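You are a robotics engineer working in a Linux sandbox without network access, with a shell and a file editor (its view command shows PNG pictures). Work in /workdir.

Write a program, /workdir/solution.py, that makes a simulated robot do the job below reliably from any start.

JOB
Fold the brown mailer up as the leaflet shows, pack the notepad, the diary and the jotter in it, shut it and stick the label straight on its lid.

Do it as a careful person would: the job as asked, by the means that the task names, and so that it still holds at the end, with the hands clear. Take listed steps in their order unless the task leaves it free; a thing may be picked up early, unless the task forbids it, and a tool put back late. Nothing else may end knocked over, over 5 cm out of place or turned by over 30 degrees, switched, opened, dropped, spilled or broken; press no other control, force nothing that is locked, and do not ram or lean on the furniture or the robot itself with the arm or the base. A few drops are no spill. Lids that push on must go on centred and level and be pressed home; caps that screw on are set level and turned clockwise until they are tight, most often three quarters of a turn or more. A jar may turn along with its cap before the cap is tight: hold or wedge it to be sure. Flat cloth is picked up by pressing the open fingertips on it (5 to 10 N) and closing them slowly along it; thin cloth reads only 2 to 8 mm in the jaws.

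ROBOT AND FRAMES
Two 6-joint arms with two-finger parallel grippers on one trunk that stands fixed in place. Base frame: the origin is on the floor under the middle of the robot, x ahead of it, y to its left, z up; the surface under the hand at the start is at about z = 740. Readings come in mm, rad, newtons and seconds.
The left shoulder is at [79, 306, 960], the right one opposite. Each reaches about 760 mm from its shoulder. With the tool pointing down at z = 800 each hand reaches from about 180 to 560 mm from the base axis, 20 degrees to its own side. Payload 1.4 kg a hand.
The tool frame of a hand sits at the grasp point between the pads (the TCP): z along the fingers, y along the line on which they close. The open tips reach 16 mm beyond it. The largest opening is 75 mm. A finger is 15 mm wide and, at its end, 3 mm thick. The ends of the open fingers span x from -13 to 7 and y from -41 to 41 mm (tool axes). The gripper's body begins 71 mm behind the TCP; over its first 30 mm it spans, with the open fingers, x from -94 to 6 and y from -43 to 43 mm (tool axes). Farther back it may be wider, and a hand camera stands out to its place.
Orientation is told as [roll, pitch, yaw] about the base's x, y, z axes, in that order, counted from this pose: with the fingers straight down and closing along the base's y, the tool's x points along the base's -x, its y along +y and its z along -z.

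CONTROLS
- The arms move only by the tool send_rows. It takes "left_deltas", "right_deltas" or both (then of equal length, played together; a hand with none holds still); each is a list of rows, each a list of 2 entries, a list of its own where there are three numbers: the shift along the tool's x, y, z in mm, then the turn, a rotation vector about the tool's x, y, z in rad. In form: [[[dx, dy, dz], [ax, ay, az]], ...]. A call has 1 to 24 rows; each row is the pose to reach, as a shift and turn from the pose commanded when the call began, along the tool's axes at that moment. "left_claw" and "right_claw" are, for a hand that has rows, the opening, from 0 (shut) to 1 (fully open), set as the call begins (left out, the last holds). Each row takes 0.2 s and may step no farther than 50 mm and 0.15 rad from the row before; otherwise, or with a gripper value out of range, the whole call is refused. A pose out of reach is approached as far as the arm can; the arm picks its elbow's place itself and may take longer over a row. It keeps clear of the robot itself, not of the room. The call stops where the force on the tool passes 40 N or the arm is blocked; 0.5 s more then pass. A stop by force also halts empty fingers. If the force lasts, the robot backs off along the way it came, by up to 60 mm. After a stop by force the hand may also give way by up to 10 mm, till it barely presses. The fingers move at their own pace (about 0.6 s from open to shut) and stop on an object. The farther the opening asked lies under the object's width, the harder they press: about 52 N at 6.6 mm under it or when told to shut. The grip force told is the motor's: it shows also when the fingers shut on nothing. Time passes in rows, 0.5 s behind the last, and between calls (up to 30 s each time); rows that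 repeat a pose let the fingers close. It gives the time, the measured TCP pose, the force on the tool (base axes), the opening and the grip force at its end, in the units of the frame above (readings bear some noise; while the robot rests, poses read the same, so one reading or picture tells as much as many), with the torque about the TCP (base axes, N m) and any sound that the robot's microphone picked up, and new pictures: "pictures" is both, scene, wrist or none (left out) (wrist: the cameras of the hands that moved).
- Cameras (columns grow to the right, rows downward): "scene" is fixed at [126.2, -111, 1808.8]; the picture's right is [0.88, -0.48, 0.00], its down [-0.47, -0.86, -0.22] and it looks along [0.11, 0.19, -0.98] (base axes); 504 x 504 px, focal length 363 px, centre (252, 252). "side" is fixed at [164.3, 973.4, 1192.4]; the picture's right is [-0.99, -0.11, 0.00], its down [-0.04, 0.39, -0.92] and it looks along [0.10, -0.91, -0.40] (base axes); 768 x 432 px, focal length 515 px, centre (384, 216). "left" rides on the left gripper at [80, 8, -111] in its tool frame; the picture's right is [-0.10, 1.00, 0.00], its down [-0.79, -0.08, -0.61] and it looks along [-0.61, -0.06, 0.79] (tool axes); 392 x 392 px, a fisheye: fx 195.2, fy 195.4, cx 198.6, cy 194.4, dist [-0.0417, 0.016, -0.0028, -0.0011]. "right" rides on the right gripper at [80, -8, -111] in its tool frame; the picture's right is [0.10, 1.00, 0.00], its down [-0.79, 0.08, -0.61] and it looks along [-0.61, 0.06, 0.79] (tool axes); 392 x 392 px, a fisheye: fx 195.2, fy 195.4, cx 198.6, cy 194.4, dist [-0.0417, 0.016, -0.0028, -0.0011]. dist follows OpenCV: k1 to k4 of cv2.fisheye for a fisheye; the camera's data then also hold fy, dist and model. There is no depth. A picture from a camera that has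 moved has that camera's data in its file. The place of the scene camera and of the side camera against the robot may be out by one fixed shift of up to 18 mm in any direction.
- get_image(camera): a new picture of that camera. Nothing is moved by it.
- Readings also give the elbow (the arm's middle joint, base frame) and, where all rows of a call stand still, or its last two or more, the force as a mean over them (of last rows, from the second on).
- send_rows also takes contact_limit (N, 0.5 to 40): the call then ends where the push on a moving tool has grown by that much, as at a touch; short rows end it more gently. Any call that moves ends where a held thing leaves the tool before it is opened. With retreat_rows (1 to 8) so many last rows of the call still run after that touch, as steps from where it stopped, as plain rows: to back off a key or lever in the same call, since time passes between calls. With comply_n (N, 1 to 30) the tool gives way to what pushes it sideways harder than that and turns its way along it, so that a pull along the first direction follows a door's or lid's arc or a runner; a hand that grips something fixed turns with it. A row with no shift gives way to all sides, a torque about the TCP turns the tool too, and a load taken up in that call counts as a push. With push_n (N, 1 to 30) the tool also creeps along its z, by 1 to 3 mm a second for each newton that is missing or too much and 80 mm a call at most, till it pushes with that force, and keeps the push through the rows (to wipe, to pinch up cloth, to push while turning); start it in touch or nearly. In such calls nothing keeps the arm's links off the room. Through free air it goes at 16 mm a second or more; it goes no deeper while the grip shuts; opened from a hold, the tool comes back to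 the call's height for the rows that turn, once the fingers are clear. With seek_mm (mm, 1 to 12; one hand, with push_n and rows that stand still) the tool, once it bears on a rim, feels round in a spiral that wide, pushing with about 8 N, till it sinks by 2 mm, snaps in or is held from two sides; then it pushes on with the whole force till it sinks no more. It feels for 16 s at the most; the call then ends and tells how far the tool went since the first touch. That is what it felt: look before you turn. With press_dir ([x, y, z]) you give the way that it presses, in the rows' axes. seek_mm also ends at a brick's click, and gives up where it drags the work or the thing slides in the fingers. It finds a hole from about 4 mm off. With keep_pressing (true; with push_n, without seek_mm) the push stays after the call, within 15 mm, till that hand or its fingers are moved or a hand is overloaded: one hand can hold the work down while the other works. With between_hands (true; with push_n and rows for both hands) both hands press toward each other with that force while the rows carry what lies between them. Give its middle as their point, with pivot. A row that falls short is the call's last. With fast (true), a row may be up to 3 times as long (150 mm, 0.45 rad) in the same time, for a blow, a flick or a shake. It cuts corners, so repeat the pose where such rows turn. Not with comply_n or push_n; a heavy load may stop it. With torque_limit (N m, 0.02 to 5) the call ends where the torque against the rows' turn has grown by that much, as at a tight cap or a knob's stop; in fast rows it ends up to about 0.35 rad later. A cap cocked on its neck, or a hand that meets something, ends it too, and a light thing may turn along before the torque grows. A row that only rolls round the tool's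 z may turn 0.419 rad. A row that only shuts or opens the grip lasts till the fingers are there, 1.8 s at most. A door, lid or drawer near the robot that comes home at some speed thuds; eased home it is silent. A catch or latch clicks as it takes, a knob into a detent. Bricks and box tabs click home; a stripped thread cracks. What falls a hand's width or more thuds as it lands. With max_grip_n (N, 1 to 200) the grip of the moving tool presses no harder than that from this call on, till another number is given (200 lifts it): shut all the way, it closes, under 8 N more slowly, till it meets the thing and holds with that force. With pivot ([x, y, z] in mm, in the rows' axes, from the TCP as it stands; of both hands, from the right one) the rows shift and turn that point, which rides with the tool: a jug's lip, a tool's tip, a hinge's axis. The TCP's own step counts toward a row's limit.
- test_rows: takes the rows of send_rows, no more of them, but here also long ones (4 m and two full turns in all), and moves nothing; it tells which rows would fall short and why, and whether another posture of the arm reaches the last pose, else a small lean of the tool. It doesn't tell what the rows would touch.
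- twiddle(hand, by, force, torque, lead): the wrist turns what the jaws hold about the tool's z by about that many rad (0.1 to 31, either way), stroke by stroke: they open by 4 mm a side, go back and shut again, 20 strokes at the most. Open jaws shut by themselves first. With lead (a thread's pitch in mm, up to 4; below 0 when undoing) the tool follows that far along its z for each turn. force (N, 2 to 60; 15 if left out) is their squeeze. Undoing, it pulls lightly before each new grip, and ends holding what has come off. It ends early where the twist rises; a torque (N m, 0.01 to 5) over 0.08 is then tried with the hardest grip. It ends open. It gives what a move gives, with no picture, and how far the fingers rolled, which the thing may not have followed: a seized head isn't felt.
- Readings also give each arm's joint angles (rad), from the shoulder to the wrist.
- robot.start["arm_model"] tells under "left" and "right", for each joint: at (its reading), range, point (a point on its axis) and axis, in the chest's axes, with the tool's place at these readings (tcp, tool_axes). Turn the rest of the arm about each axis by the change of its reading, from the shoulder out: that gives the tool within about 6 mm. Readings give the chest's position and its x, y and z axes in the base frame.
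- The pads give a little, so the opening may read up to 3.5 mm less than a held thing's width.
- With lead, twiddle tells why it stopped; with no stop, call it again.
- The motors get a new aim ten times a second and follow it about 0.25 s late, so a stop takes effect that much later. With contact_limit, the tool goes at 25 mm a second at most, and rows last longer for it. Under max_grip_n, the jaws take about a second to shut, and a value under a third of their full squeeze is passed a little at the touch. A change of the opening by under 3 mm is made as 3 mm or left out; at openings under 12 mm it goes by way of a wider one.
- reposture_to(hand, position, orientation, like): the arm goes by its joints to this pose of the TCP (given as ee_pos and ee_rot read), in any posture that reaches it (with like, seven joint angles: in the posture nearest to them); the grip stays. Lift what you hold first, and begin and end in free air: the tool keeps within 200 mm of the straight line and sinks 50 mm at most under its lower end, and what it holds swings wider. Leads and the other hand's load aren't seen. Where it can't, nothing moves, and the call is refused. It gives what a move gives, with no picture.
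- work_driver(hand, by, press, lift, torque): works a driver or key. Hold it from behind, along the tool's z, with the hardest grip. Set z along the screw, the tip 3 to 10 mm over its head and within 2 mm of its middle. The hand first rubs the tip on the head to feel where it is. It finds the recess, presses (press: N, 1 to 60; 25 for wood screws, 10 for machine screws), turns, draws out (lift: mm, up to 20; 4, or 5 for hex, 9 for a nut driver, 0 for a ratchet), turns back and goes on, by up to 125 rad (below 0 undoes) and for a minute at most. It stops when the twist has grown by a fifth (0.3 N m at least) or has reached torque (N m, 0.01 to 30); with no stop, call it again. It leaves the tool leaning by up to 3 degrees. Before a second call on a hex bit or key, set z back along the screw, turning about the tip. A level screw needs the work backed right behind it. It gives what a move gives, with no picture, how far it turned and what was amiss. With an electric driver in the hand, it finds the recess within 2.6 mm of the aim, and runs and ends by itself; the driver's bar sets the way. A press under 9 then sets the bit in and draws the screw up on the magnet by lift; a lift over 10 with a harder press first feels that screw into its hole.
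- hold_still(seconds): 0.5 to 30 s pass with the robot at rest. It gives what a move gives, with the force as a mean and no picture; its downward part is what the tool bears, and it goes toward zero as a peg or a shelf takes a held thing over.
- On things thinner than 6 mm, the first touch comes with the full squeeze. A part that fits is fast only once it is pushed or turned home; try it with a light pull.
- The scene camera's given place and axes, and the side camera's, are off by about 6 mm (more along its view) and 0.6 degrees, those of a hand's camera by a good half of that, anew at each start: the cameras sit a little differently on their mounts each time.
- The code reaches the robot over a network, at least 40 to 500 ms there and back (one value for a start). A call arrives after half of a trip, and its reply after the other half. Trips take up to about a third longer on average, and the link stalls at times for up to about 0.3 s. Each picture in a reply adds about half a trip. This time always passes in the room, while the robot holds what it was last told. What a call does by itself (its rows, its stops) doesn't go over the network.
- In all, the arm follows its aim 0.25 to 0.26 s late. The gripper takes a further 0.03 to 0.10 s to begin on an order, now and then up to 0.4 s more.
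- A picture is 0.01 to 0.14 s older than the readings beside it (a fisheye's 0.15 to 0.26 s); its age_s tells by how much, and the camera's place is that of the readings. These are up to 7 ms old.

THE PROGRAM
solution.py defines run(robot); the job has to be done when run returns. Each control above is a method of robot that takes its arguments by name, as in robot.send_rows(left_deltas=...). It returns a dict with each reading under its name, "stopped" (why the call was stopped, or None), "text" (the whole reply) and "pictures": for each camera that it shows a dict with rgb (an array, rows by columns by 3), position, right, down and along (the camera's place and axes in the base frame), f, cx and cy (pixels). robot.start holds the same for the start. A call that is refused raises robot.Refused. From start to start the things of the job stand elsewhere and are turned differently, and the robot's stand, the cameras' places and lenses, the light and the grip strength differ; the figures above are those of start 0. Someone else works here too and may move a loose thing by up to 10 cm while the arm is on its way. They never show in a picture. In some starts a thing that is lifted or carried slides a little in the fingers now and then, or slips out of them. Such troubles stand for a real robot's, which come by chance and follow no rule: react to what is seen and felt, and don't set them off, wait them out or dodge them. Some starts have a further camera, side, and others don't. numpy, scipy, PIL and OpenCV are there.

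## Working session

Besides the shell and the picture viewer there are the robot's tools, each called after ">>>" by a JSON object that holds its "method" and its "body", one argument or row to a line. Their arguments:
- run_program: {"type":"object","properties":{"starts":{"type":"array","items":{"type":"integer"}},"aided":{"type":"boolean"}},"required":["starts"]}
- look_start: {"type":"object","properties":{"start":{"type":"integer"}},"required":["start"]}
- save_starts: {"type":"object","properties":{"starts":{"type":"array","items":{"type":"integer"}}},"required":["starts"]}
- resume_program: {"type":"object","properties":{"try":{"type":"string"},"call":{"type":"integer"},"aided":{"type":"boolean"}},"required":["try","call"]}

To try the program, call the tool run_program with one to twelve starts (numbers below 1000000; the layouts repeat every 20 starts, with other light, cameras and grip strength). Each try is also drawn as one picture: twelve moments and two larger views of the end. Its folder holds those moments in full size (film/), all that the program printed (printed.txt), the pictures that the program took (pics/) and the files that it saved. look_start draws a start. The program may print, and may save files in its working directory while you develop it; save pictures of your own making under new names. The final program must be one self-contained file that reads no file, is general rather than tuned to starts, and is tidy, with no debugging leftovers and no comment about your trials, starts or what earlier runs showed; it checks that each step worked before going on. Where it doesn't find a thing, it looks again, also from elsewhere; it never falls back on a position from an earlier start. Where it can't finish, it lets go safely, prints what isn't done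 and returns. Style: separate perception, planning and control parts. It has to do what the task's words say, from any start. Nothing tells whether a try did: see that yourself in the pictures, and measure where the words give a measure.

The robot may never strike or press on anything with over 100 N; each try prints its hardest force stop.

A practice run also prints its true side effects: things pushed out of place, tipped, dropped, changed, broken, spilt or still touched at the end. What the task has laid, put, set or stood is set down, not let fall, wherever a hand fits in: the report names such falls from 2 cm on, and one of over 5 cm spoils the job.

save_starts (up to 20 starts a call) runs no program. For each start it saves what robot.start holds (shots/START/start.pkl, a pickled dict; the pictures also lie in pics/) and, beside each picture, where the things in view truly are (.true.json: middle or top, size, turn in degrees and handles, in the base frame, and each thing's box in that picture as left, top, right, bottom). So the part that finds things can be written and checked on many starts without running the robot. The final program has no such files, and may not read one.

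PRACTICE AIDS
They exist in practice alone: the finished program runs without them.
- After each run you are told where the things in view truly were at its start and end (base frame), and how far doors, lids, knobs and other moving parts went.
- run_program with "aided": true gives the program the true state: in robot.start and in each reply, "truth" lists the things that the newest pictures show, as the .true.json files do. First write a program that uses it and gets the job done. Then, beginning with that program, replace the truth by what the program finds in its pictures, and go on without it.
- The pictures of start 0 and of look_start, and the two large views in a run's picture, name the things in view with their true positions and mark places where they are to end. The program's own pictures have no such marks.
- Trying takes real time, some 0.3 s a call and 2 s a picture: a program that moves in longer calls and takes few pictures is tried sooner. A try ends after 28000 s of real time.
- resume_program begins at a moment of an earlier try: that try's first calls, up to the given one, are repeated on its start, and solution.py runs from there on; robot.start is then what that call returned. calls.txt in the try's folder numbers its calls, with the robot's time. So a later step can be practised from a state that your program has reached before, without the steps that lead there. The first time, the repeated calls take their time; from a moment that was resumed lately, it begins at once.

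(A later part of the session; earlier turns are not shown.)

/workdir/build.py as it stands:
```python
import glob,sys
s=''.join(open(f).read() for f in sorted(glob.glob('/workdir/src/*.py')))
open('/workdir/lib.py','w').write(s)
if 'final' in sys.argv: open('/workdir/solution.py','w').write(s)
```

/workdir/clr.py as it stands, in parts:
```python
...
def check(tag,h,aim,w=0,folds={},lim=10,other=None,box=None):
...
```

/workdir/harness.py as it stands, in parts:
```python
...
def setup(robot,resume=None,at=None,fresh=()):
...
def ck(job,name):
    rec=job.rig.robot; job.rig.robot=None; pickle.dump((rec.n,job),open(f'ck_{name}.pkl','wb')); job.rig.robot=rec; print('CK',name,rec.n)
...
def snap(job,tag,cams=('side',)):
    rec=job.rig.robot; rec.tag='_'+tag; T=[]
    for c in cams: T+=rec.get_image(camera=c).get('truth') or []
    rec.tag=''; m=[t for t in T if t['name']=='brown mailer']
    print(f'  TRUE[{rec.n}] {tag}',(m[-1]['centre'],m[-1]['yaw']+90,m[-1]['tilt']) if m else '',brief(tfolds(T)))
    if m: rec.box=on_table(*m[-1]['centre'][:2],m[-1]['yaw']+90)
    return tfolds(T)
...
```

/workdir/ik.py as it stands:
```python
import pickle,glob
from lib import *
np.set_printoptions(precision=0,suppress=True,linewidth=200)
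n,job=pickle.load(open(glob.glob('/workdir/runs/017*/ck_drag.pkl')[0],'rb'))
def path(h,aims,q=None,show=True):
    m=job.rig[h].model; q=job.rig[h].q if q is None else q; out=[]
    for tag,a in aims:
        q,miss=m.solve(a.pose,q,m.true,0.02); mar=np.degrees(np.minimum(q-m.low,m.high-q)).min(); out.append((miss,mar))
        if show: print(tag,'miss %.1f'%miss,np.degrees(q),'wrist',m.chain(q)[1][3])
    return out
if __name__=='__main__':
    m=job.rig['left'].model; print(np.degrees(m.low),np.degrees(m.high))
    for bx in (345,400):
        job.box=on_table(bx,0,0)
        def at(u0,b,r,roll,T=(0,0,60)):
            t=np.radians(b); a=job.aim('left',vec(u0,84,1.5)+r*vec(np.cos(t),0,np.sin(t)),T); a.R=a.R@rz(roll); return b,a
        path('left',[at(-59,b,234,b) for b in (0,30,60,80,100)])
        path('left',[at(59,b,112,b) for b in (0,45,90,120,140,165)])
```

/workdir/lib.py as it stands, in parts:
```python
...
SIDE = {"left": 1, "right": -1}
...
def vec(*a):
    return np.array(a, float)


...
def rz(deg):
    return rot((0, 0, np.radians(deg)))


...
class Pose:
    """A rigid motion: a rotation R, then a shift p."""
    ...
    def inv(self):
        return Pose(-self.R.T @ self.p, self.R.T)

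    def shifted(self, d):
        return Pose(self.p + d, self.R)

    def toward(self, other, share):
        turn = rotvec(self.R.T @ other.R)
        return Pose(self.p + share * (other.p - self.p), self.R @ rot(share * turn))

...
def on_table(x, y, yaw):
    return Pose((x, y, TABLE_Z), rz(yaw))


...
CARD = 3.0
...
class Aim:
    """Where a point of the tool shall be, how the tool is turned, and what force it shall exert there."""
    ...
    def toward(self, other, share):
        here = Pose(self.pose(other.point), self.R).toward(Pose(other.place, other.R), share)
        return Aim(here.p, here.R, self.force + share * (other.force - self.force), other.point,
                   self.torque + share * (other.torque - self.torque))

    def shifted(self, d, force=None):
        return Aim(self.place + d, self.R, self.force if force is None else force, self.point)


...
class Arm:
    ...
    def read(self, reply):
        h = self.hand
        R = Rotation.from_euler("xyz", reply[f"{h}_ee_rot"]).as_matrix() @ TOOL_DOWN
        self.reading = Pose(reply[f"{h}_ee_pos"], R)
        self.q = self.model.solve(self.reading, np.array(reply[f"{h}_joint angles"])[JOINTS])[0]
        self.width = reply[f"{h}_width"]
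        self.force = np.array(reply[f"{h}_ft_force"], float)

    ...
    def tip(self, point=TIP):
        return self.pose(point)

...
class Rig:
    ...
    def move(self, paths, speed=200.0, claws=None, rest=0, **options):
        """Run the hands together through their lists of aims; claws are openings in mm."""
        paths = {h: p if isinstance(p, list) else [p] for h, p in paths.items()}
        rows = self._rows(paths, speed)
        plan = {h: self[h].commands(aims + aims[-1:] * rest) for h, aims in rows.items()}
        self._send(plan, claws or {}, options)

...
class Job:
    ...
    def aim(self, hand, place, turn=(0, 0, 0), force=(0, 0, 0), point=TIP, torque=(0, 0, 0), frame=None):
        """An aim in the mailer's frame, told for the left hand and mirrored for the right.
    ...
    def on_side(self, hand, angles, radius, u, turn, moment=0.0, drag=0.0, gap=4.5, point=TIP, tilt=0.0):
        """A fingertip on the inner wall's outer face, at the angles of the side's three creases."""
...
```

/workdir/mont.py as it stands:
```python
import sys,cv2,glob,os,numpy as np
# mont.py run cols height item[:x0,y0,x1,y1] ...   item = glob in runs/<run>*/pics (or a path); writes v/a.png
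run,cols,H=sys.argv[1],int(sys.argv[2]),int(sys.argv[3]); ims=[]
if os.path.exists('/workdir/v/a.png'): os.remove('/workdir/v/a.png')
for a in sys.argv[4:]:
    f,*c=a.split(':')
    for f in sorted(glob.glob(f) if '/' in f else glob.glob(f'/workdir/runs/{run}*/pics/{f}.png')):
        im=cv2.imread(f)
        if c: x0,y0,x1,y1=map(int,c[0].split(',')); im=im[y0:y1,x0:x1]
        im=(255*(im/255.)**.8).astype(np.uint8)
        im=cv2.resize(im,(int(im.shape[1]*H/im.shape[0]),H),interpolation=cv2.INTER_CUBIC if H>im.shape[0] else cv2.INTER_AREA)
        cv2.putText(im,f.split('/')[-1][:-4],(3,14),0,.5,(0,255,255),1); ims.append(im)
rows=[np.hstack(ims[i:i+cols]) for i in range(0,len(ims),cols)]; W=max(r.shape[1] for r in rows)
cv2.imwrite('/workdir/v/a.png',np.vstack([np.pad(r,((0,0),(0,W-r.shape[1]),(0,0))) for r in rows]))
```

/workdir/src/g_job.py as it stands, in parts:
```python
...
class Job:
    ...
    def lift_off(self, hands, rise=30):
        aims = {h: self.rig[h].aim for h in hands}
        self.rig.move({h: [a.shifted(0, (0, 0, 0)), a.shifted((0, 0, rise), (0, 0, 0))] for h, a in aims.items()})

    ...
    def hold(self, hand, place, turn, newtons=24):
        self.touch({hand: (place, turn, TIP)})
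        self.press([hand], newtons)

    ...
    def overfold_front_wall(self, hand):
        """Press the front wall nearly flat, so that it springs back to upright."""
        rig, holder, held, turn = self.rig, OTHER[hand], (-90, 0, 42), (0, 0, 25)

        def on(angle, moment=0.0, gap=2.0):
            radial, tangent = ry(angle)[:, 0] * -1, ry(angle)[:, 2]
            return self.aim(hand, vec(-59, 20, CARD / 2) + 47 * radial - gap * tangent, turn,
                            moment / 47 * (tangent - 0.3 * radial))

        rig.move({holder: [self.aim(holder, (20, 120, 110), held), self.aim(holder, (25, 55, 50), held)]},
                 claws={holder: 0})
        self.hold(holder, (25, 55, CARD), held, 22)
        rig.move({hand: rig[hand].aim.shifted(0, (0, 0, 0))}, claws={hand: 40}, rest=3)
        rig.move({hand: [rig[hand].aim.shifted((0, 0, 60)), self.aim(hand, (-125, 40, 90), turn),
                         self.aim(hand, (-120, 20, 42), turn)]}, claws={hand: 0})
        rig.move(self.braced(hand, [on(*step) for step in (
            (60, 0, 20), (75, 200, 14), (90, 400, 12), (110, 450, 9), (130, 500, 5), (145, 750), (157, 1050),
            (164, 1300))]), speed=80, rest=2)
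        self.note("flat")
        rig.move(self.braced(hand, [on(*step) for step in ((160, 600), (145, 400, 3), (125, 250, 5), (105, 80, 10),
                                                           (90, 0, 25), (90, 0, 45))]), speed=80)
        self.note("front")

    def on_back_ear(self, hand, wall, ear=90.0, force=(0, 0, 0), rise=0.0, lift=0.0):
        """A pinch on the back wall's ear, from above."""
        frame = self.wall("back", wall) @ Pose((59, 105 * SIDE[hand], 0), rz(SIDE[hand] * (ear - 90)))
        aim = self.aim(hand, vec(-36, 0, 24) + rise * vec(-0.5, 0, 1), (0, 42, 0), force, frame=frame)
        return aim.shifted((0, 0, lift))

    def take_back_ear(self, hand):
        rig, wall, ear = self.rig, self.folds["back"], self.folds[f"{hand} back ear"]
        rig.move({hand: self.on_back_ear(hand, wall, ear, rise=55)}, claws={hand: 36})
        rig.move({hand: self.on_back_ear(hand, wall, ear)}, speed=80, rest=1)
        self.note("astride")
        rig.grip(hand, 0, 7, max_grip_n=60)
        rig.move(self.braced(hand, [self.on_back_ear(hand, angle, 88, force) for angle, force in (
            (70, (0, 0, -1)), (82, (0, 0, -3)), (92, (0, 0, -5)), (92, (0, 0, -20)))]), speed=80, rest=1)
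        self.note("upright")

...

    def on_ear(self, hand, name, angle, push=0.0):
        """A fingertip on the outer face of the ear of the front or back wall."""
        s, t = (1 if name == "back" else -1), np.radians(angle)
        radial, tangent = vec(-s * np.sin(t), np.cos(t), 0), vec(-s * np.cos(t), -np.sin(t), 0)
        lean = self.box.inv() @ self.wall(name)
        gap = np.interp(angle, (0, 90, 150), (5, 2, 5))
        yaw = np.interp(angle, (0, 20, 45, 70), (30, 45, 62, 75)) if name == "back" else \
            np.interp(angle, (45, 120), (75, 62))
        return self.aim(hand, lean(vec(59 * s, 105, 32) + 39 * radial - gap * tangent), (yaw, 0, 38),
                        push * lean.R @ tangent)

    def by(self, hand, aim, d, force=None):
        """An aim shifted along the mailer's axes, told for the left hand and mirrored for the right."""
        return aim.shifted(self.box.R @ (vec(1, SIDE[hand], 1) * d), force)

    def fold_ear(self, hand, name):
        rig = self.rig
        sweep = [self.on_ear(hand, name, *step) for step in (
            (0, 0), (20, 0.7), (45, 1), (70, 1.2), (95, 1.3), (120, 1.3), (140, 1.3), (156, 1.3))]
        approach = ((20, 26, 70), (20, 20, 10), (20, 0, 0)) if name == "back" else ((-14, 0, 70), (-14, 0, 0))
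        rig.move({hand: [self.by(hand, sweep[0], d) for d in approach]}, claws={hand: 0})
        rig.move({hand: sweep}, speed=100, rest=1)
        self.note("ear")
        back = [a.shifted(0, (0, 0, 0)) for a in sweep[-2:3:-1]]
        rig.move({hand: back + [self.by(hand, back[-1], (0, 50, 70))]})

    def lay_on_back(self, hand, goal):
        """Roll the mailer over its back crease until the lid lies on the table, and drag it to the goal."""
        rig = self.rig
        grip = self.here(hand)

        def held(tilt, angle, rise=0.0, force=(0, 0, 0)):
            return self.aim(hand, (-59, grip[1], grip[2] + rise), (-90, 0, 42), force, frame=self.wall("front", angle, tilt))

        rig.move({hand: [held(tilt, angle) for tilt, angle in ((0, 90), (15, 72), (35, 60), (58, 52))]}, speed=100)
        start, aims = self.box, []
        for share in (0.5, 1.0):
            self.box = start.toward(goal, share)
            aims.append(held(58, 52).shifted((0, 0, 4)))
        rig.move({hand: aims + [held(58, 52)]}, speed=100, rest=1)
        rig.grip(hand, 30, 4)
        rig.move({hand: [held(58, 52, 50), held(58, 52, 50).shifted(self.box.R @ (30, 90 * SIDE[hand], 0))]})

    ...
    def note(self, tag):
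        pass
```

```bash
cd /workdir
cat > t23.py <<'E'
from clr import *
L,R='left','right'
for box in ((344,-3,0),(380,20,0),(380,105,0),(344,105,0)):
  job.box=on_table(*box); print(box)
  for t in (45,60):
    for wall,w,back in ((50,60,70),(50,60,0),(65,60,0),(92,3,0)):
        a=job.aim(L,vec(59,85,40)+back*vec(0,np.sin(np.radians(t)),np.cos(np.radians(t))),(90,0,t),frame=job.wall('back',wall))
        check(f' t{t} {wall} {back}',L,a,w,{'back':wall,'lid':8,'left wing':14},lim=12 if w>5 else -9)
E
python3 t23.py; cat runs/036*/log.txt | head -30; cat runs/037*/log.txt | head -30
```

```text
(344, -3, 0)
 t45 50 70 l MISS 41 J4:1 f+/Lw:4
 t45 50 0 l  J4:11 f+/Lw:11 f-/table:-17 plate/Lw:2 plate/table:-2 cam/tuck:2 cam/Lw:9
 t45 65 0 l  J6:17 f+/Lw:11 f-/table:-2 plate/Lw:2 cam/tuck:2 cam/Lw:9
 t45 92 0 l  J6:15 
 t60 50 70 l  J4:2 f-/table:-13 plate/table:-0 j5/table:6
 t60 50 0 l  J6:19 f+/Li:11 f-/table:-40 plate/Li:1 plate/table:-27 cam/Lw:10 j5/table:-9
 t60 65 0 l  J6:17 f+/Li:3 f+/table:6 f-/table:-29 plate/Li:-0 plate/table:-18 cam/Lw:10
 t60 92 0 l  J6:16 
(380, 20, 0)
 t45 50 70 l MISS 106 J4:1 
 t45 50 0 l MISS 18 J4:1 f+/Lw:4 f-/table:-21 plate/Lw:0 plate/table:-6 cam/lid:12 cam/tuck:2 cam/Lw:8
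 t45 65 0 l  J6:22 f+/Lw:11 f-/table:-2 plate/Lw:2 cam/tuck:2 cam/Lw:9
 t45 92 0 l  J6:21 
 t60 50 70 l MISS 67 J4:1 f+/table:7 f-/table:-26 plate/table:-14
 t60 50 0 l  J4:8 f+/Li:11 f-/table:-40 plate/Li:1 plate/table:-27 cam/Lw:10 j5/table:-15
 t60 65 0 l  J6:25 f+/Li:3 f+/table:6 f-/table:-29 plate/Li:-0 plate/table:-18 cam/Lw:10
 t60 92 0 l  J6:24 
(380, 105, 0)
 t45 50 70 l MISS 132 J4:1 
 t45 50 0 l MISS 79 J4:1 f+/back:6 f+/lid:11 f+/Lbe:0 f+/Lw:1 f+/table:2 f-/table:-30 plate/Lw:9 plate/table:-15 cam/lid:9 cam/tuck:2 cam/Lw:10
 t45 65 0 l  J4:11 f+/Lw:11 f-/table:-2 plate/Lw:2 cam/tuck:2 cam/Lw:9
 t45 92 0 l  J6:39 
 t60 50 70 l MISS 134 J4:1 f+/table:-21 f-/table:-21 plate/table:-10
 t60 50 0 l MISS 45 J4:1 f+/back:2 f+/Lbe:-1 f+/Lo:3 f+/Lt:3 f+/Li:-1 f+/table:-11 f-/table:-52 plate/Li:1 plate/table:-40 motor/table:-1 cam/Lw:5 j5/table:-25
 t60 65 0 l  J4:10 f+/Li:3 f+/table:6 f-/table:-29 plate/Li:-0 plate/table:-18 cam/Lw:10 j5/table:-3
 t60 92 0 l  J5:29 
(344, 105, 0)
 t45 50 70 l MISS 170 J4:1 
 t45 50 0 l MISS 14 J4:1 f+/Lw:6 f-/table:-21 plate/Lw:1 plate/table:-6 cam/lid:11 cam/tuck:2 cam/Lw:7
 t45 65 0 l  J4:19 f+/Lw:11 f-/table:-2 plate/Lw:2 cam/tuck:2 cam/Lw:9
 t45 92 0 l  J6:40 
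 t60 50 70 l MISS 98 J4:1 f+/table:-7 f-/table:-34 plate/table:-21 j5/table:3
 t60 50 0 l MISS 2 J4:1 f+/Li:10 f-/table:-40 plate/Li:0 plate/table:-28 cam/Lw:9 j5/table:-27
 t60 65 0 l  J4:18 f+/Li:3 f+/table:6 f-/table:-29 plate/Li:-0 plate/table:-18 cam/Lw:10 j5/table:-4
 t60 92 0 l  J5:29 
resumed at 52 off 0.2
 [60] raised l [155.5 176.2  85.2] e[ 0.4  1.2 -0.8] r0 F[-6.  -1.6  0.4] w75 | r [-44.   -5.2   0.2] e[-2.5 -5.7 -3.2] r1 F[-0.3 -0.7 18. ] w0
  TRUE[61] raised [346.   -2.    0.4] ypr [ 3.7 -0.1  0. ] back=44 front=1 Lo=1 Lw=16 Ro=1 | ~lid=1
CK raised 61
 [68] over l [-13.5  55.   34. ] e[ 30.5 -17.   17.6] r8 F[ 2.3 -0.2 10.4] w0 | r [ -10.9 -203.7    1.8] e[ 0.6 -0.7 -0.3] r1 F[ 0.7  1.5 19.6] w44
  TRUE[69] over [346.   -1.9   0.4] ypr [ 3.7 -0.   0. ] back=143 Lbe=-14 Lw=15 lid=49 Rbe=-14 | ~
 [70] back l [104.9 172.7 129.3] e[-1.7  0.7 -1.1] r1 F[-7.  -2.6  0.6] w0 | r [ -11.2 -203.4    1.8] e[ 0.3 -0.4 -0.3] r1 F[-1.5  0.1 19.2] w44
  TRUE[71] back [346.   -1.8   0.4] ypr [ 3.7 -0.  -0. ] Lbe=-3 Lw=15 Rbe=-3 Rfe=1 | ~back=79 front=1 lid=24
CK over 71
 [75] tipped l [214.4  61.2  77.7] e[-1.5  1.2 -1.4] r0 F[-5.7  0.8  1.1] w0 | r [ -49.7 -259.4  170. ] e[0.3 0.6 0. ] r0 F[1.6 1.3 1. ] w45
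  TRUE[78] t [380.5   0.4  55. ] ypr [ 3.8 64.7  0.2] back=64 Lw=15 lid=20 Rfe=1 | ~front=1
CK tipped 78
resumed at 61 off 0.1
 [67] over l [-4.2 76.2 53.2] e[ 4.6  4.2 -4.5] r1 F[5.6 0.6 2.2] w0 | r [ -11.3 -204.5    1.5] e[ 0.3 -1.9 -0.6] r1 F[-0.7 -0.1 19.9] w45
  TRUE[68] over [335.5  -3.9   0.6] ypr [ 6.3 -0.   0.1] back=136 Lbe=-2 Lw=12 lid=4 Rbe=-2 | ~
 [69] back l [ 91.9 172.5  91.4] e[-1.   0.5 -1.4] r1 F[-5.  -3.5  1.4] w0 | r [ -11.8 -204.5    1.6] e[-0.2 -1.9 -0.5] r1 F[ 1.1 -0.8 21.3] w45
  TRUE[70] back [335.6  -3.8   0.7] ypr [6.4 0.1 0.1] Lbe=-1 Lw=13 Rbe=-1 Rfe=1 | ~back=68 front=1 lid=1
CK over 70
CK tipped 74
  TRUE[76] loc [367.6  -0.3  53.6] ypr [ 6.3 61.2 -0.1] back=61 Lw=13 Rfe=1 | ~front=1
 [79] pinched l [236.1  51.3  69.9] e[-1.3  0.5 -0.9] r0 F[-3.4  1.9 -0.3] w0 | r [-12.3 -60.7 129.3] e[-0.1 -0.7 -3.2] r0 F[-0.7 -0.3  1.7] w3
  TRUE[80] pinched [364.7  -0.1  51.5] ypr [ 6.3 57.9 -0. ] back=58 front=3 Lw=13 Rfe=1 | ~
 [82] folded l [ 58.3 251.  149.9] e[-1.7  1.  -0.1] r0 F[ 2.7 -0.3 -0.6] w0 | r [-48.1 -60.7  33.9] e[ 5.3 -0.7  0.4] r2 F[-4.2 -3.3  8.3] w3
  TRUE[83] folded [336.   -3.4   0.4] ypr [ 6.5 -0.  -0.1] back=58 front=98 Lw=13 Rfe=1 | ~
  TRUE[85] loc [336.   -3.4   0.4] ypr [ 6.5 -0.  -0.1] back=58 front=98 Lw=13 Rfe=1 | ~
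  TRUE[88] loc [388.5   8.7   0.3] ypr [ 0.1  0.1 -0.1] back=58 front=89 Rfe=1 | ~Lo=1 Lw=13
CK carried 88
   [95] right hand out of reach, approached as far as the arm can: row 6 (row 6: the arm would meet the robot's body; short by 15.0 mm and 0.017 rad)
EXC Blocked right hand out of reach, approached as far as the arm can: row 6 (row 6: the arm would meet the robot's body; short by 15.0 mm and 0.017 rad) [('run', 11), ('overfold_front_wall', 940), ('move', 648), ('_send', 717)]
 [95] at exc l [ 7.2 78.5  2. ] e[-5.3  4.5 -4.6] r1 F[ 1.6  1.3 19. ] w0 | r [-130.2  -44.1   61.6] e[0. 0. 0.] r0 F[2.  1.  0.5] w7
  TRUE[98] exc ([389.0, 8.0, 741.0], 0.0, 0) back=58 front=51 Lw=13 Rfe=1
```

```bash
cd /workdir; cat > t24.py <<'E'
from clr import *
L,R='left','right'
job.box=on_table(385,20,0)
F={'front':92,'back':92,'lid':6,'left wing':10,'left front ear':90,'left back ear':90,'right back ear':88,'right front ear':-43}
def ear(wall,e,t,rise=0):
    frame = job.wall("back", wall) @ Pose((59, -105, 0), rz(-(e - 90)))
    return job.aim(R, vec(-36, 0, 20) + rise * vec(-0.7, 0, .7), (0, t, 0), frame=frame)
for t in (45,52):
  for wall,e,rise in ((50,80,55),(50,80,0),(92,88,0)):
    o=check(f'hold t{t} {wall} {rise}',R,ear(wall,e,t,rise),36 if wall==50 else 3,dict(F,back=wall,**{'right back ear':e}),lim=16)
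for name,yaw,fw in (('y0',0,38),('y-90',-90,28),('y-45',-45,32)):
  print(name)
  for ang,r,inw,k in (((17,0,0),36,48,.3),((35,0,0),34,48,.4),((60,0,0),30,46,.7),((88,0,0),24,42,1),((90,50,14),24,20,1),((90,90,25),24,0,1),((90,90,50),24,-8,1),((90,90,85),30,-15,1)):
    G=dict(F,**dict(zip(('left outer','left top','left inner'),ang)))
    check(f'  {ang}',L,job.on_side(L,ang,r,0,(yaw,fw*k,inw)),0,G,lim=14,other=o)
E
python3 t24.py
```

```text
hold t45 50 55 r  J4:31 
hold t45 50 0 r  J4:39 f+/lid:11 f+/Rw:13 f-/Rw:2 plate/Rw:12
hold t45 92 0 r  J3:43 f+/lid:9 f+/Rbe:0 f+/Rw:9 f-/lid:12 f-/Rbe:0 f-/Rw:8 cam/Rfe:14
hold t52 50 55 r  J4:42 
hold t52 50 0 r  J4:51 f-/Rw:16
hold t52 92 0 r  J3:38 f+/front:9 f+/Rfe:11 f+/Rbe:0 f-/front:11 f-/Rfe:12 f-/Rbe:0 plate/front:8 plate/Rfe:10 cam/Rfe:15 cam/table:5
y0
  (17, 0, 0) l  J5:38 f+/Li:-1 f-/Li:0
  (35, 0, 0) l  J5:38 f+/Li:-1 f-/Li:-1
  (60, 0, 0) l  J3:38 f+/Li:7 f-/Li:-0
  (88, 0, 0) l  J3:25 f+/Li:11 f-/Li:5
  (90, 50, 14) l  J3:34 f+/Li:12 f+/Lw:13 f-/tuck:6 f-/Li:11
  (90, 90, 25) l  J3:45 f+/lid:8 f+/tuck:8 f+/Li:8 f+/Lw:9 f-/lid:8 f-/tuck:8 f-/Li:11
  (90, 90, 50) l  J3:50 f+/lid:10 f+/tuck:13 f+/Lt:11 f+/Li:5 f+/Lw:11 f-/lid:9 f-/Li:10 OTHER:33
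  (90, 90, 85) l  J3:53 f+/lid:11 f+/Lfe:5 f+/Lbe:11 f+/Lo:8 f+/Lt:1 f+/Li:0 f+/Lw:14 f-/lid:10 f-/Lfe:13 f-/Lt:12 f-/Li:7 OTHER:15
y-90
  (17, 0, 0) l  J6:24 f+/Li:-0 f-/Li:-1
  (35, 0, 0) l  J6:30 f+/Li:0 f-/Li:1
  (60, 0, 0) l  J3:33 f+/Li:-0 f-/Li:-1
  (88, 0, 0) l  J3:26 f+/Li:-1 f-/Li:0
  (90, 50, 14) l  J3:40 f+/Li:14 f-/Li:10
  (90, 90, 25) l  J3:55 f+/Li:13 f-/Li:10 OTHER:2
  (90, 90, 50) l  J3:60 f+/Li:10 f-/Li:8 OTHER:3
  (90, 90, 85) l  J5:59 f+/Lfe:10 f+/Lbe:12 f+/Lo:13 f+/Lt:10 f+/Li:5 f-/front:5 f-/Lfe:9 f-/Lbe:13 f-/Lo:13 f-/Lt:11 f-/Li:4 plate/front:7 OTHER:4
y-45
  (17, 0, 0) l  J5:38 f+/Li:-0 f-/Li:0
  (35, 0, 0) l  J5:38 f+/Li:-1 f-/Li:0
  (60, 0, 0) l  J3:38 f+/Li:0 f-/Li:-0
  (88, 0, 0) l  J3:29 f+/Li:3 f-/Li:-0
  (90, 50, 14) l  J3:41 f+/tuck:7 f-/Li:11 plate/tuck:1
  (90, 90, 25) l  J3:54 f+/lid:8 f+/tuck:12 f+/Li:12 f-/Li:11 plate/lid:7 plate/tuck:3 OTHER:29
  (90, 90, 50) l  J3:60 f+/lid:8 f+/Lt:12 f+/Li:8 f-/Li:10 plate/lid:3 plate/tuck:5 j5/tuck:11 OTHER:5
  (90, 90, 85) l  J5:57 f+/lid:9 f+/Lfe:6 f+/Lbe:10 f+/Lo:10 f+/Lt:4 f+/Li:1 f-/front:14 f-/Lfe:11 f-/Lo:14 f-/Lt:12 f-/Li:5 plate/lid:4 j5/tuck:10 OTHER:1
```

```bash
cd /workdir; python3 - <<'E'
s=open('src/g_job.py').read()
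s=s.replace('''vec(-36, 0, 24) + rise * vec(-0.5, 0, 1), (0, 42, 0), force, frame=frame)''','''vec(-36, 0, 22) + rise * vec(-0.7, 0, 0.7), (0, 48, 0), force, frame=frame)''')
s=s.replace('''self.on_back_ear(hand, angle, 88, force) for''','''self.on_back_ear(hand, angle, 75, force) for''')
s=s.replace('''(70, (0, 0, -1)), (82, (0, 0, -3)), (92, (0, 0, -5)), (92, (0, 0, -20)))''','''(70, (0, 0, -4)), (82, (0, 0, -8)), (92, (0, 0, -12)), (92, (0, 0, -24)))''')
open('src/g_job.py','w').write(s)
E
python3 build.py
cat > solution.py <<'E'
import sys
sys.path.insert(0,'/workdir')
from harness import *
@guard
def run(robot):
    job,rec=setup(robot,('037','carried')); rig=job.rig
    A=job.aim; here=job.here; L,R='left','right'
    job.overfold_front_wall(R); job.locate(); ck(job,'front')
    job.fold_ear(R,'back'); job.locate(); ck(job,'rear')
    job.take_back_ear(R); job.locate(); ck(job,'held')
    snap(job,'end',('side','left','right','scene'))
E
```

```text
(no output)
```

>>> {"method": "resume_program", "body": {
  "try": "runs/037_start15",
  "call": 88,
  "aided": true
}}

```text
start 15: the program ran to its end; ended at 174 s after 17 calls; force stops 1, the hardest at 40 N; side effects: order box is still touched; order label feed is still touched; picture: runs/065_start15/film.png
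truly, at the start (base frame, mm): brown mailer middle [322.0, -11.0, 741.0], turned -82.0 degrees; notepad middle [342.0, 322.0, 748.0], turned -13.0 degrees; brown mailer inside top [326.0, -10.0, 743.0], turned -82.0 degrees; diary middle [472.0, 390.0, 748.0], turned 6.0 degrees; jotter middle [472.0, 270.0, 748.0], turned -127.0 degrees; label middle [506.0, -268.0, 815.0], turned -88.0 degrees; brown mailer front wall middle [235.0, -23.0, 741.0], turned to 0.0 degrees (shut 90.0, open 0.0); brown mailer left inner wall middle [295.0, 189.0, 741.0], turned to 0.0 degrees (shut 90.0, open 0.0); brown mailer right front ear middle [254.0, -153.0, 741.0], turned to -0.0 degrees (shut 90.0, open 0.0); brown mailer right outer wall middle [341.0, -147.0, 741.0], turned to 0.0 degrees (shut 90.0, open 0.0); brown mailer left wall top middle [299.0, 157.0, 741.0], turned to 0.0 degrees (shut 90.0, open 0.0); brown mailer left back ear middle [390.0, 131.0, 741.0], turned to 0.0 degrees (shut 90.0, open 0.0); brown mailer left front ear middle [219.0, 107.0, 741.0], turned to -0.0 degrees (shut 90.0, open 0.0); brown mailer back wall middle [410.0, 1.0, 741.0], turned to -0.0 degrees (shut 90.0, open 0.0); brown mailer left outer wall middle [304.0, 125.0, 741.0], turned to 0.0 degrees (shut 90.0, open 0.0); brown mailer right wall top middle [345.0, -179.0, 741.0], turned to 0.0 degrees (shut 90.0, open 0.0)
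truly, at the end (base frame, mm): brown mailer middle [390.0, 8.0, 741.0], turned -89.0 degrees; notepad middle [342.0, 322.0, 748.0], turned -13.0 degrees; brown mailer inside top [394.0, 8.0, 743.0], turned -89.0 degrees; diary middle [472.0, 390.0, 748.0], turned 6.0 degrees; jotter middle [473.0, 270.0, 748.0], turned -127.0 degrees; label middle [506.0, -268.0, 815.0], turned -88.0 degrees; brown mailer right lid wing middle [510.0, -109.0, 841.0], turned to 0.2 degrees (shut 90.0, open 0.0); brown mailer right back ear middle [464.0, -123.0, 765.0], turned to 0.2 degrees (shut 90.0, open 0.0); brown mailer left outer wall middle [388.0, 145.0, 742.0], turned to 0.1 degrees (shut 90.0, open 0.0); brown mailer left back ear middle [462.0, 140.0, 765.0], turned to 0.2 degrees (shut 90.0, open 0.0); brown mailer back wall middle [464.0, 9.0, 766.0], turned to 58.5 degrees (shut 90.0, open 0.0); brown mailer front wall middle [330.0, 7.0, 770.0], turned to 89.2 degrees (shut 90.0, open 0.0); brown mailer left wall top middle [388.0, 178.0, 742.0], turned to -0.0 degrees (shut 90.0, open 0.0); brown mailer right outer wall middle [391.0, -130.0, 742.0], turned to 0.1 degrees (shut 90.0, open 0.0); brown mailer left front ear middle [312.0, 132.0, 769.0], turned to -40.7 degrees (shut 90.0, open 0.0); brown mailer right wall top middle [391.0, -162.0, 742.0], turned to -0.3 degrees (shut 90.0, open 0.0)
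truly, parts that move: brown mailer front wall turns from 90 (shut) to 0 (open) degrees: 0 at the start, 0 to 161.7 on the way, 89.2 at the end; brown mailer left inner wall turns from 90 (shut) to 0 (open) degrees: 0 at the start, -0.1 to 0 on the way, -0.1 at the end; brown mailer right front ear turns from 90 (shut) to 0 (open) degrees: -0 at the start, -78.9 to 1 on the way, -40.7 at the end; brown mailer right outer wall turns from 90 (shut) to 0 (open) degrees: 0 at the start, 0 to 0.2 on the way, 0.1 at the end; brown mailer left wall top turns from 90 (shut) to 0 (open) degrees: 0 at the start, 0 to 0 on the way, -0 at the end; brown mailer left back ear turns from 90 (shut) to 0 (open) degrees: 0 at the start, 0 to 0.2 on the way, 0.2 at the end; brown mailer left front ear turns from 90 (shut) to 0 (open) degrees: -0 at the start, -78.9 to -0 on the way, -40.7 at the end; brown mailer back wall turns from 90 (shut) to 0 (open) degrees: -0 at the start, -0 to 58.5 on the way, 58.5 at the end
```

```bash
cd /workdir; cat runs/065*/log.txt; python3 mont.py 065 3 330 'p*_side:200,60,640,430'
```

```text
resumed at 88 off 0.2
 [95] flat l [20.  59.3  3.3] e[-1.9  3.6 -3.4] r1 F[-0.1  1.8 17.8] w0 | r [-16.5 -17.1  11.4] e[-2.2  2.9 -5. ] r1 F[-3.9 -1.  28.5] w0
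  TRUE[96] flat [389.    8.3   0.7] ypr [0.4 0.2 0. ] back=58 front=162 Lfe=-79 Lw=13 Rfe=-79 | ~
 [97] front l [19.7 59.3  3.6] e[-2.1  3.6 -3.2] r1 F[-1.8  1.3 18.9] w0 | r [-105.   -20.2   48.3] e[-1.  -0.2 -0.2] r0 F[ 4.4  2.2 -0.6] w0
  TRUE[98] front [389.1   8.4   0.4] ypr [0.4 0.  0.1] back=58 front=89 Lfe=-41 Lw=13 Rfe=-41 | ~
  TRUE[100] loc [389.1   8.4   0.4] ypr [0.4 0.  0.1] back=58 front=89 Lfe=-41 Lw=13 Rfe=-41 | ~
CK front 100
   [102] stopped in row 12 (right hand): the force on the tool passed its limit at 40 N (the readings are from after the stop); the commanded pose is now the measured one
EXC Blocked stopped in row 12 (right hand): the force on the tool passed its limit at 40 N (the readings are from after the stop); the commanded pose is now the measured one [('run', 9), ('fold_ear', 1007), ('move', 648), ('_send', 717)]
 [102] at exc l [23.  53.6  8. ] e[ 1.5 -2.2  1.2] r1 F[ 1.2 -0.5  0.6] w0 | r [  77.1 -102.7   72.1] e[0. 0. 0.] r0 F[-1.6 -0.2  0.5] w0
  TRUE[105] exc ([390.0, 8.0, 741.0], 1.0, 0) back=58 front=89 Lfe=-41
```

View /workdir/v/a.png

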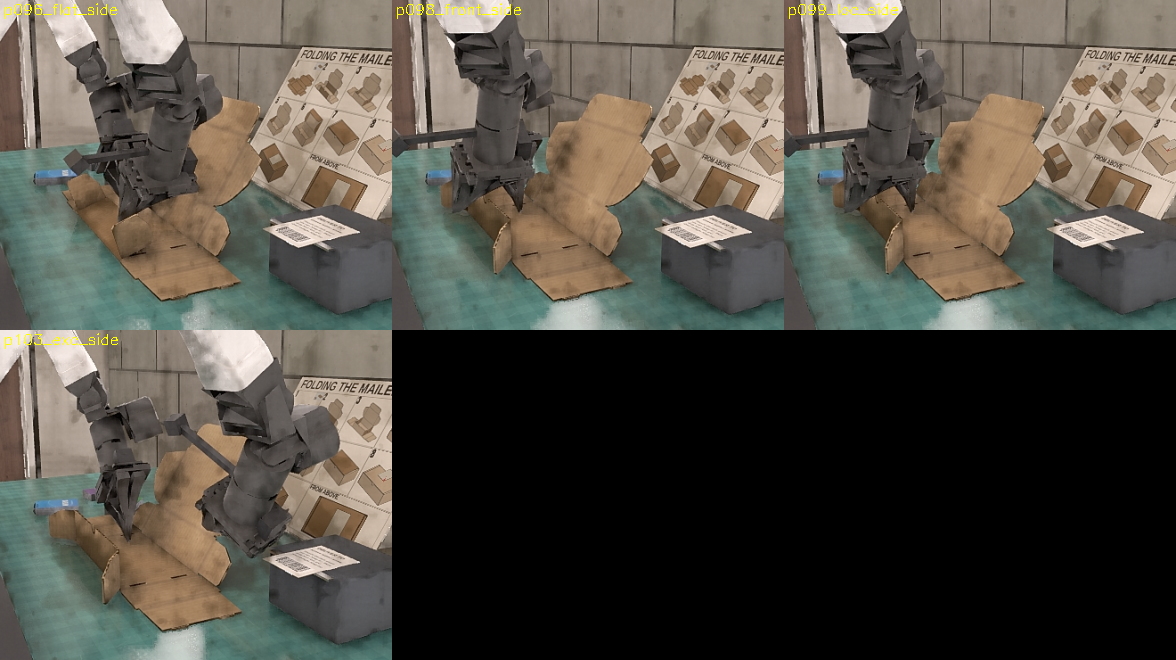

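```bash
cd /workdir
cat > t25.py <<'E'
from clr import *
L,R='left','right'
job.box=on_table(385,50,0)
def env(o,h):
    P=job.box.inv()(np.vstack(list(o.values())))*(1,SIDE[h],1); P=P[P[:,2]<82]
    return f'      env v<{P[:,1].max():.0f} u {P[:,0].min():.0f}..{P[:,0].max():.0f}'
def on_ear(hand,name,angle,turn,wall):
    s, t = (1 if name == "back" else -1), np.radians(angle)
    radial, tangent = vec(-s * np.sin(t), np.cos(t), 0), vec(-s * np.cos(t), -np.sin(t), 0)
    lean = job.box.inv() @ job.wall(name,wall)
    gap = np.interp(angle, (0, 90, 150), (5, 2, 5))
    return job.aim(hand, lean(vec(59 * s, 105, 32) + 39 * radial - gap * tangent), turn)
F={'front':90,'back':55,'lid':4,'left wing':12,'left front ear':-41,'right front ear':-41}
for h in (R,L):
  for a,turn in ((-25,(0,0,45)),(0,(0,0,45)),(20,(0,5,45)),(45,(0,10,42)),(70,(0,15,38)),(95,(0,20,30)),(120,(0,22,25)),(140,(0,22,20)),(160,(0,22,15))):
    o=check(f'back {a}',h,on_ear(h,'back',a,turn,55),0,dict(F,**{h+' back ear':max(a,0)}),lim=12); print(env(o,h)) if a<30 and h==R else 0
  for a,turn in ((-60,(45,0,10)),(-40,(45,0,10)),(0,(50,5,15)),(45,(50,5,20)),(95,(50,5,25)),(130,(50,5,25)),(160,(50,5,25))):
    o=check(f'front {a}',h,on_ear(h,'front',a,turn,90),0,dict(F,**{h+' front ear':max(a,-41)}),lim=12); print(env(o,h)) if a<30 and h==R else 0
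E
python3 t25.py
```

```text
back -25 r  J5:45 f+/Rbe:3 f-/Rbe:6
      env v<245 u -7..190
back 0 r  J5:45 f+/Rbe:-1 f-/Rbe:-0
      env v<248 u 77..177
back 20 r  J5:46 f+/Rbe:-0 f-/Rbe:0
      env v<250 u 58..160
back 45 r  J5:51 f+/Rbe:-0 f-/Rbe:2
back 70 r  J5:58 f+/Rbe:-1 f-/Rbe:6
back 95 r  J3:64 f+/Rbe:3 f-/Rbe:8
back 120 r  J3:66 f+/Rbe:7 f-/Rbe:9
back 140 r  J3:72 f+/Rbe:7 f-/Rbe:7
back 160 r  J4:68 f+/Rbe:6 f-/Rbe:6 f-/Rw:12
front -60 r  J6:41 f+/Rfe:1 f-/Rfe:1
      env v<203 u -110..-34
front -40 r  J6:43 f+/Rfe:1 f-/Rfe:1
      env v<214 u -103..-26
front 0 r  J6:43 f+/Rfe:-0 f-/Rfe:0
      env v<248 u -85..-10
front 45 r  J6:45 f+/Rfe:-1 f-/Rfe:6
front 95 r  J6:42 f+/Rfe:1 f-/Rfe:5
front 130 r  J6:38 f+/Rfe:4 f-/Rfe:3
front 160 r  J6:35 f+/Rfe:2 f-/front:2 f-/Rfe:-1
back -25 l  J4:38 f+/Lbe:6 f-/Lbe:3
back 0 l  J4:39 f+/Lbe:-0 f-/Lbe:-1
back 20 l  J5:42 f+/Lbe:0 f-/Lbe:-0
back 45 l  J5:45 f+/Lbe:2 f-/Lbe:-0
back 70 l  J5:50 f+/Lbe:6 f-/Lbe:-1
back 95 l  J3:56 f+/Lbe:8 f-/Lbe:3
back 120 l  J3:56 f+/Lbe:9 f-/Lbe:7
back 140 l  J3:59 f+/Lbe:7 f-/Lbe:7
back 160 l  J3:64 f+/Lbe:6 f+/Lw:8 f-/Lbe:6 plate/Lw:12
front -60 l  J3:41 f+/Lfe:1 f-/Lfe:1
front -40 l  J3:42 f+/Lfe:1 f-/Lfe:1
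front 0 l  J3:41 f+/Lfe:0 f-/Lfe:-0
front 45 l  J3:48 f+/Lfe:6 f-/Lfe:-0
front 95 l  J3:51 f+/Lfe:5 f-/Lfe:1
front 130 l  J3:50 f+/Lfe:3 f-/Lfe:4
front 160 l  J3:46 f+/front:2 f+/Lfe:-1 f-/Lfe:2
```

```bash
cd /workdir; python3 - <<'E'
import re
s=open('src/g_job.py').read()
a=s.index('    def on_ear(self'); b=s.index('    def by(self')
s=s[:a]+'''    def on_ear(self, hand, name, angle, push=0.0):
        """A fingertip on the outer face of the ear of the front or back wall."""
        s, t = (1 if name == "back" else -1), np.radians(angle)
        radial, tangent = vec(-s * np.sin(t), np.cos(t), 0), vec(-s * np.cos(t), -np.sin(t), 0)
        lean = self.box.inv() @ self.wall(name)
        if name == "back":
            turn = (0, np.interp(angle, (0, 95, 120), (0, 20, 22)), np.interp(angle, (20, 70, 160), (45, 38, 15)))
            gap = np.interp(angle, (0, 90, 150), (6, 2, 6))
        else:
            turn = (50, np.interp(angle, (-40, 0), (0, 5)), np.interp(angle, (-40, 95), (10, 25)))
            gap = 5
        return self.aim(hand, lean(vec(59 * s, 105, 32) + 39 * radial - gap * tangent), turn, push * lean.R @ tangent)

'''+s[b:]
a=s.index('    def fold_ear(self'); b=s.index('    def lay_on_back')
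s=s[:a]+'''    def fold_ear(self, hand, name):
        rig, start = self.rig, min(self.folds.get(f"{hand} {name} ear", 0.0), 0.0)
        first = self.on_ear(hand, name, start - 22)
        sweep = [self.on_ear(hand, name, angle, np.interp(angle - start, (0, 30, 100), (0, 1.0, 1.6)))
                 for angle in np.linspace(start, 160, 9)]
        approach = ((0, 45, 80), (0, 45, 35)) if name == "back" else ((0, 0, 70),)
        rig.move({hand: [self.by(hand, first, d) for d in approach] + [first]}, claws={hand: 0})
        rig.move({hand: sweep}, speed=100, rest=1)
        self.note("ear")
        back = [self.on_ear(hand, name, angle) for angle in (145, 125, 105, 85, 65)]
        rig.move({hand: back + [self.by(hand, back[-1], (0, 30, 70))]}, speed=100)

    def carry(self, hand, goal):
        rig, start, aim, aims = self.rig, self.box, self.rig[hand].aim, []
        held = start.inv() @ Pose(rig[hand].tip(), aim.R)
        for share in (0, 0.5, 1):
            pose = start.toward(goal, share) @ held
            aims.append(Aim(pose.p + (0, 0, 3), pose.R))
        rig.move({hand: aims + [aims[-1].shifted((0, 0, -3), (0, 0, -3))]}, speed=80, rest=1)
        self.box = goal

    def hold_floor(self, hand):
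        turn = (0, 0, 25)
        self.rig.move({hand: [self.aim(hand, (0, 110, 120), turn), self.aim(hand, (15, 55, 50), turn)]}, claws={hand: 0})
        self.hold(hand, (15, 55, CARD), turn, 22)

'''+s[b:]
s=s.replace('''        rig.move({holder: [self.aim(holder, (20, 120, 110), held), self.aim(holder, (25, 55, 50), held)]},
                 claws={holder: 0})
        self.hold(holder, (25, 55, CARD), held, 22)
        rig.move({hand: rig[hand].aim.shifted(0, (0, 0, 0))}, claws={hand: 40}, rest=3)''','''        rig.move({holder: [self.aim(holder, (20, 120, 110), held), self.aim(holder, (25, 55, 50), held)]},
                 claws={holder: 0})
        self.hold(holder, (25, 55, CARD), held, 22)
        rig.move({hand: rig[hand].aim.shifted(0, (0, 0, 0))}, claws={hand: 40}, rest=3)''')
open('src/g_job.py','w').write(s)
E
python3 build.py
cat > solution.py <<'E'
import sys
sys.path.insert(0,'/workdir')
from harness import *
@guard
def run(robot):
    job,rec=setup(robot,('037','carried')); rig=job.rig
    A=job.aim; here=job.here; L,R='left','right'
    job.carry(R,on_table(385,55,0)); job.locate()
    job.overfold_front_wall(R); job.locate(); ck(job,'front')
    rig.move({R:A(R,(-100,90,100),(20,0,15))})
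    job.fold_ear(R,'front'); job.locate()
    job.fold_ear(R,'back'); job.locate(); ck(job,'rears')
    job.lift_off([L],90); rig.move({L:A(L,(-40,160,130),(20,0,15))})
    job.hold_floor(R); job.locate()
    job.fold_ear(L,'front'); job.locate()
    job.fold_ear(L,'back'); job.locate(); ck(job,'ears')
    job.take_back_ear(L); job.locate(); ck(job,'held')
    snap(job,'end',('side','left','right','scene'))
E
```

```text
(no output)
```

>>> {"method": "resume_program", "body": {
  "try": "runs/037_start15",
  "call": 88,
  "aided": true
}}

```text
start 15: the program ran to its end; ended at 231 s after 56 calls; force stops 0; side effects: order box left back ear is still touched; order box right dust is still touched; picture: runs/066_start15/film.png
truly, at the start (base frame, mm): brown mailer middle [322.0, -11.0, 741.0], turned -82.0 degrees; notepad middle [342.0, 322.0, 748.0], turned -13.0 degrees; brown mailer inside top [326.0, -10.0, 743.0], turned -82.0 degrees; diary middle [472.0, 390.0, 748.0], turned 6.0 degrees; jotter middle [472.0, 270.0, 748.0], turned -127.0 degrees; label middle [506.0, -268.0, 815.0], turned -88.0 degrees; brown mailer front wall middle [235.0, -23.0, 741.0], turned to 0.0 degrees (shut 90.0, open 0.0); brown mailer left inner wall middle [295.0, 189.0, 741.0], turned to 0.0 degrees (shut 90.0, open 0.0); brown mailer right front ear middle [254.0, -153.0, 741.0], turned to -0.0 degrees (shut 90.0, open 0.0); brown mailer right outer wall middle [341.0, -147.0, 741.0], turned to 0.0 degrees (shut 90.0, open 0.0); brown mailer left wall top middle [299.0, 157.0, 741.0], turned to 0.0 degrees (shut 90.0, open 0.0); brown mailer left back ear middle [390.0, 131.0, 741.0], turned to 0.0 degrees (shut 90.0, open 0.0); brown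 mailer left front ear middle [219.0, 107.0, 741.0], turned to -0.0 degrees (shut 90.0, open 0.0); brown mailer back wall middle [410.0, 1.0, 741.0], turned to -0.0 degrees (shut 90.0, open 0.0); brown mailer left outer wall middle [304.0, 125.0, 741.0], turned to 0.0 degrees (shut 90.0, open 0.0); brown mailer right wall top middle [345.0, -179.0, 741.0], turned to 0.0 degrees (shut 90.0, open 0.0)
truly, at the end (base frame, mm): brown mailer middle [391.0, 51.0, 742.0], turned -88.0 degrees; notepad middle [342.0, 322.0, 748.0], turned -13.0 degrees; brown mailer inside top [395.0, 51.0, 743.0], turned -88.0 degrees; diary middle [472.0, 390.0, 748.0], turned 6.0 degrees; jotter middle [489.0, 301.0, 748.0], turned -140.0 degrees; label middle [506.0, -268.0, 815.0], turned -88.0 degrees; brown mailer left back ear middle [437.0, 163.0, 778.0], turned to 77.5 degrees (shut 90.0, open 0.0); brown mailer left outer wall middle [387.0, 188.0, 742.0], turned to 0.3 degrees (shut 90.0, open 0.0); brown mailer right front ear middle [353.0, -55.0, 775.0], turned to 90.2 degrees (shut 90.0, open 0.0); brown mailer left front ear middle [347.0, 154.0, 775.0], turned to 89.9 degrees (shut 90.0, open 0.0); brown mailer left wall top middle [386.0, 220.0, 742.0], turned to -0.1 degrees (shut 90.0, open 0.0); brown mailer right outer wall middle [396.0, -87.0, 742.0], turned to 0.4 degrees (shut 90.0, open 0.0); brown mailer front wall middle [324.0, 49.0, 769.0], turned to 73.9 degrees (shut 90.0, open 0.0); brown mailer back wall middle [464.0, 53.0, 767.0], turned to 63.0 degrees (shut 90.0, open 0.0); brown mailer right back ear middle [467.0, -78.0, 766.0], turned to -0.6 degrees (shut 90.0, open 0.0); brown mailer left inner wall middle [385.0, 252.0, 742.0], turned to -0.1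 degrees (shut 90.0, open 0.0)
truly, parts that move: brown mailer front wall turns from 90 (shut) to 0 (open) degrees: 0 at the start, 0 to 161.6 on the way, 73.9 at the end; brown mailer left inner wall turns from 90 (shut) to 0 (open) degrees: 0 at the start, -0.1 to 0 on the way, -0.1 at the end; brown mailer right front ear turns from 90 (shut) to 0 (open) degrees: -0 at the start, -78.9 to 172 on the way, 90.2 at the end; brown mailer right outer wall turns from 90 (shut) to 0 (open) degrees: 0 at the start, 0 to 0.4 on the way, 0.4 at the end; brown mailer left wall top turns from 90 (shut) to 0 (open) degrees: 0 at the start, -0.1 to 0 on the way, -0.1 at the end; brown mailer left back ear turns from 90 (shut) to 0 (open) degrees: 0 at the start, 0 to 152.6 on the way, 77.5 at the end; brown mailer left front ear turns from 90 (shut) to 0 (open) degrees: -0 at the start, -78.9 to 171.8 on the way, 89.9 at the end; brown mailer back wall turns from 90 (shut) to 0 (open) degrees: -0 at the start, -0 to 63 on the way, 63 at the end
```

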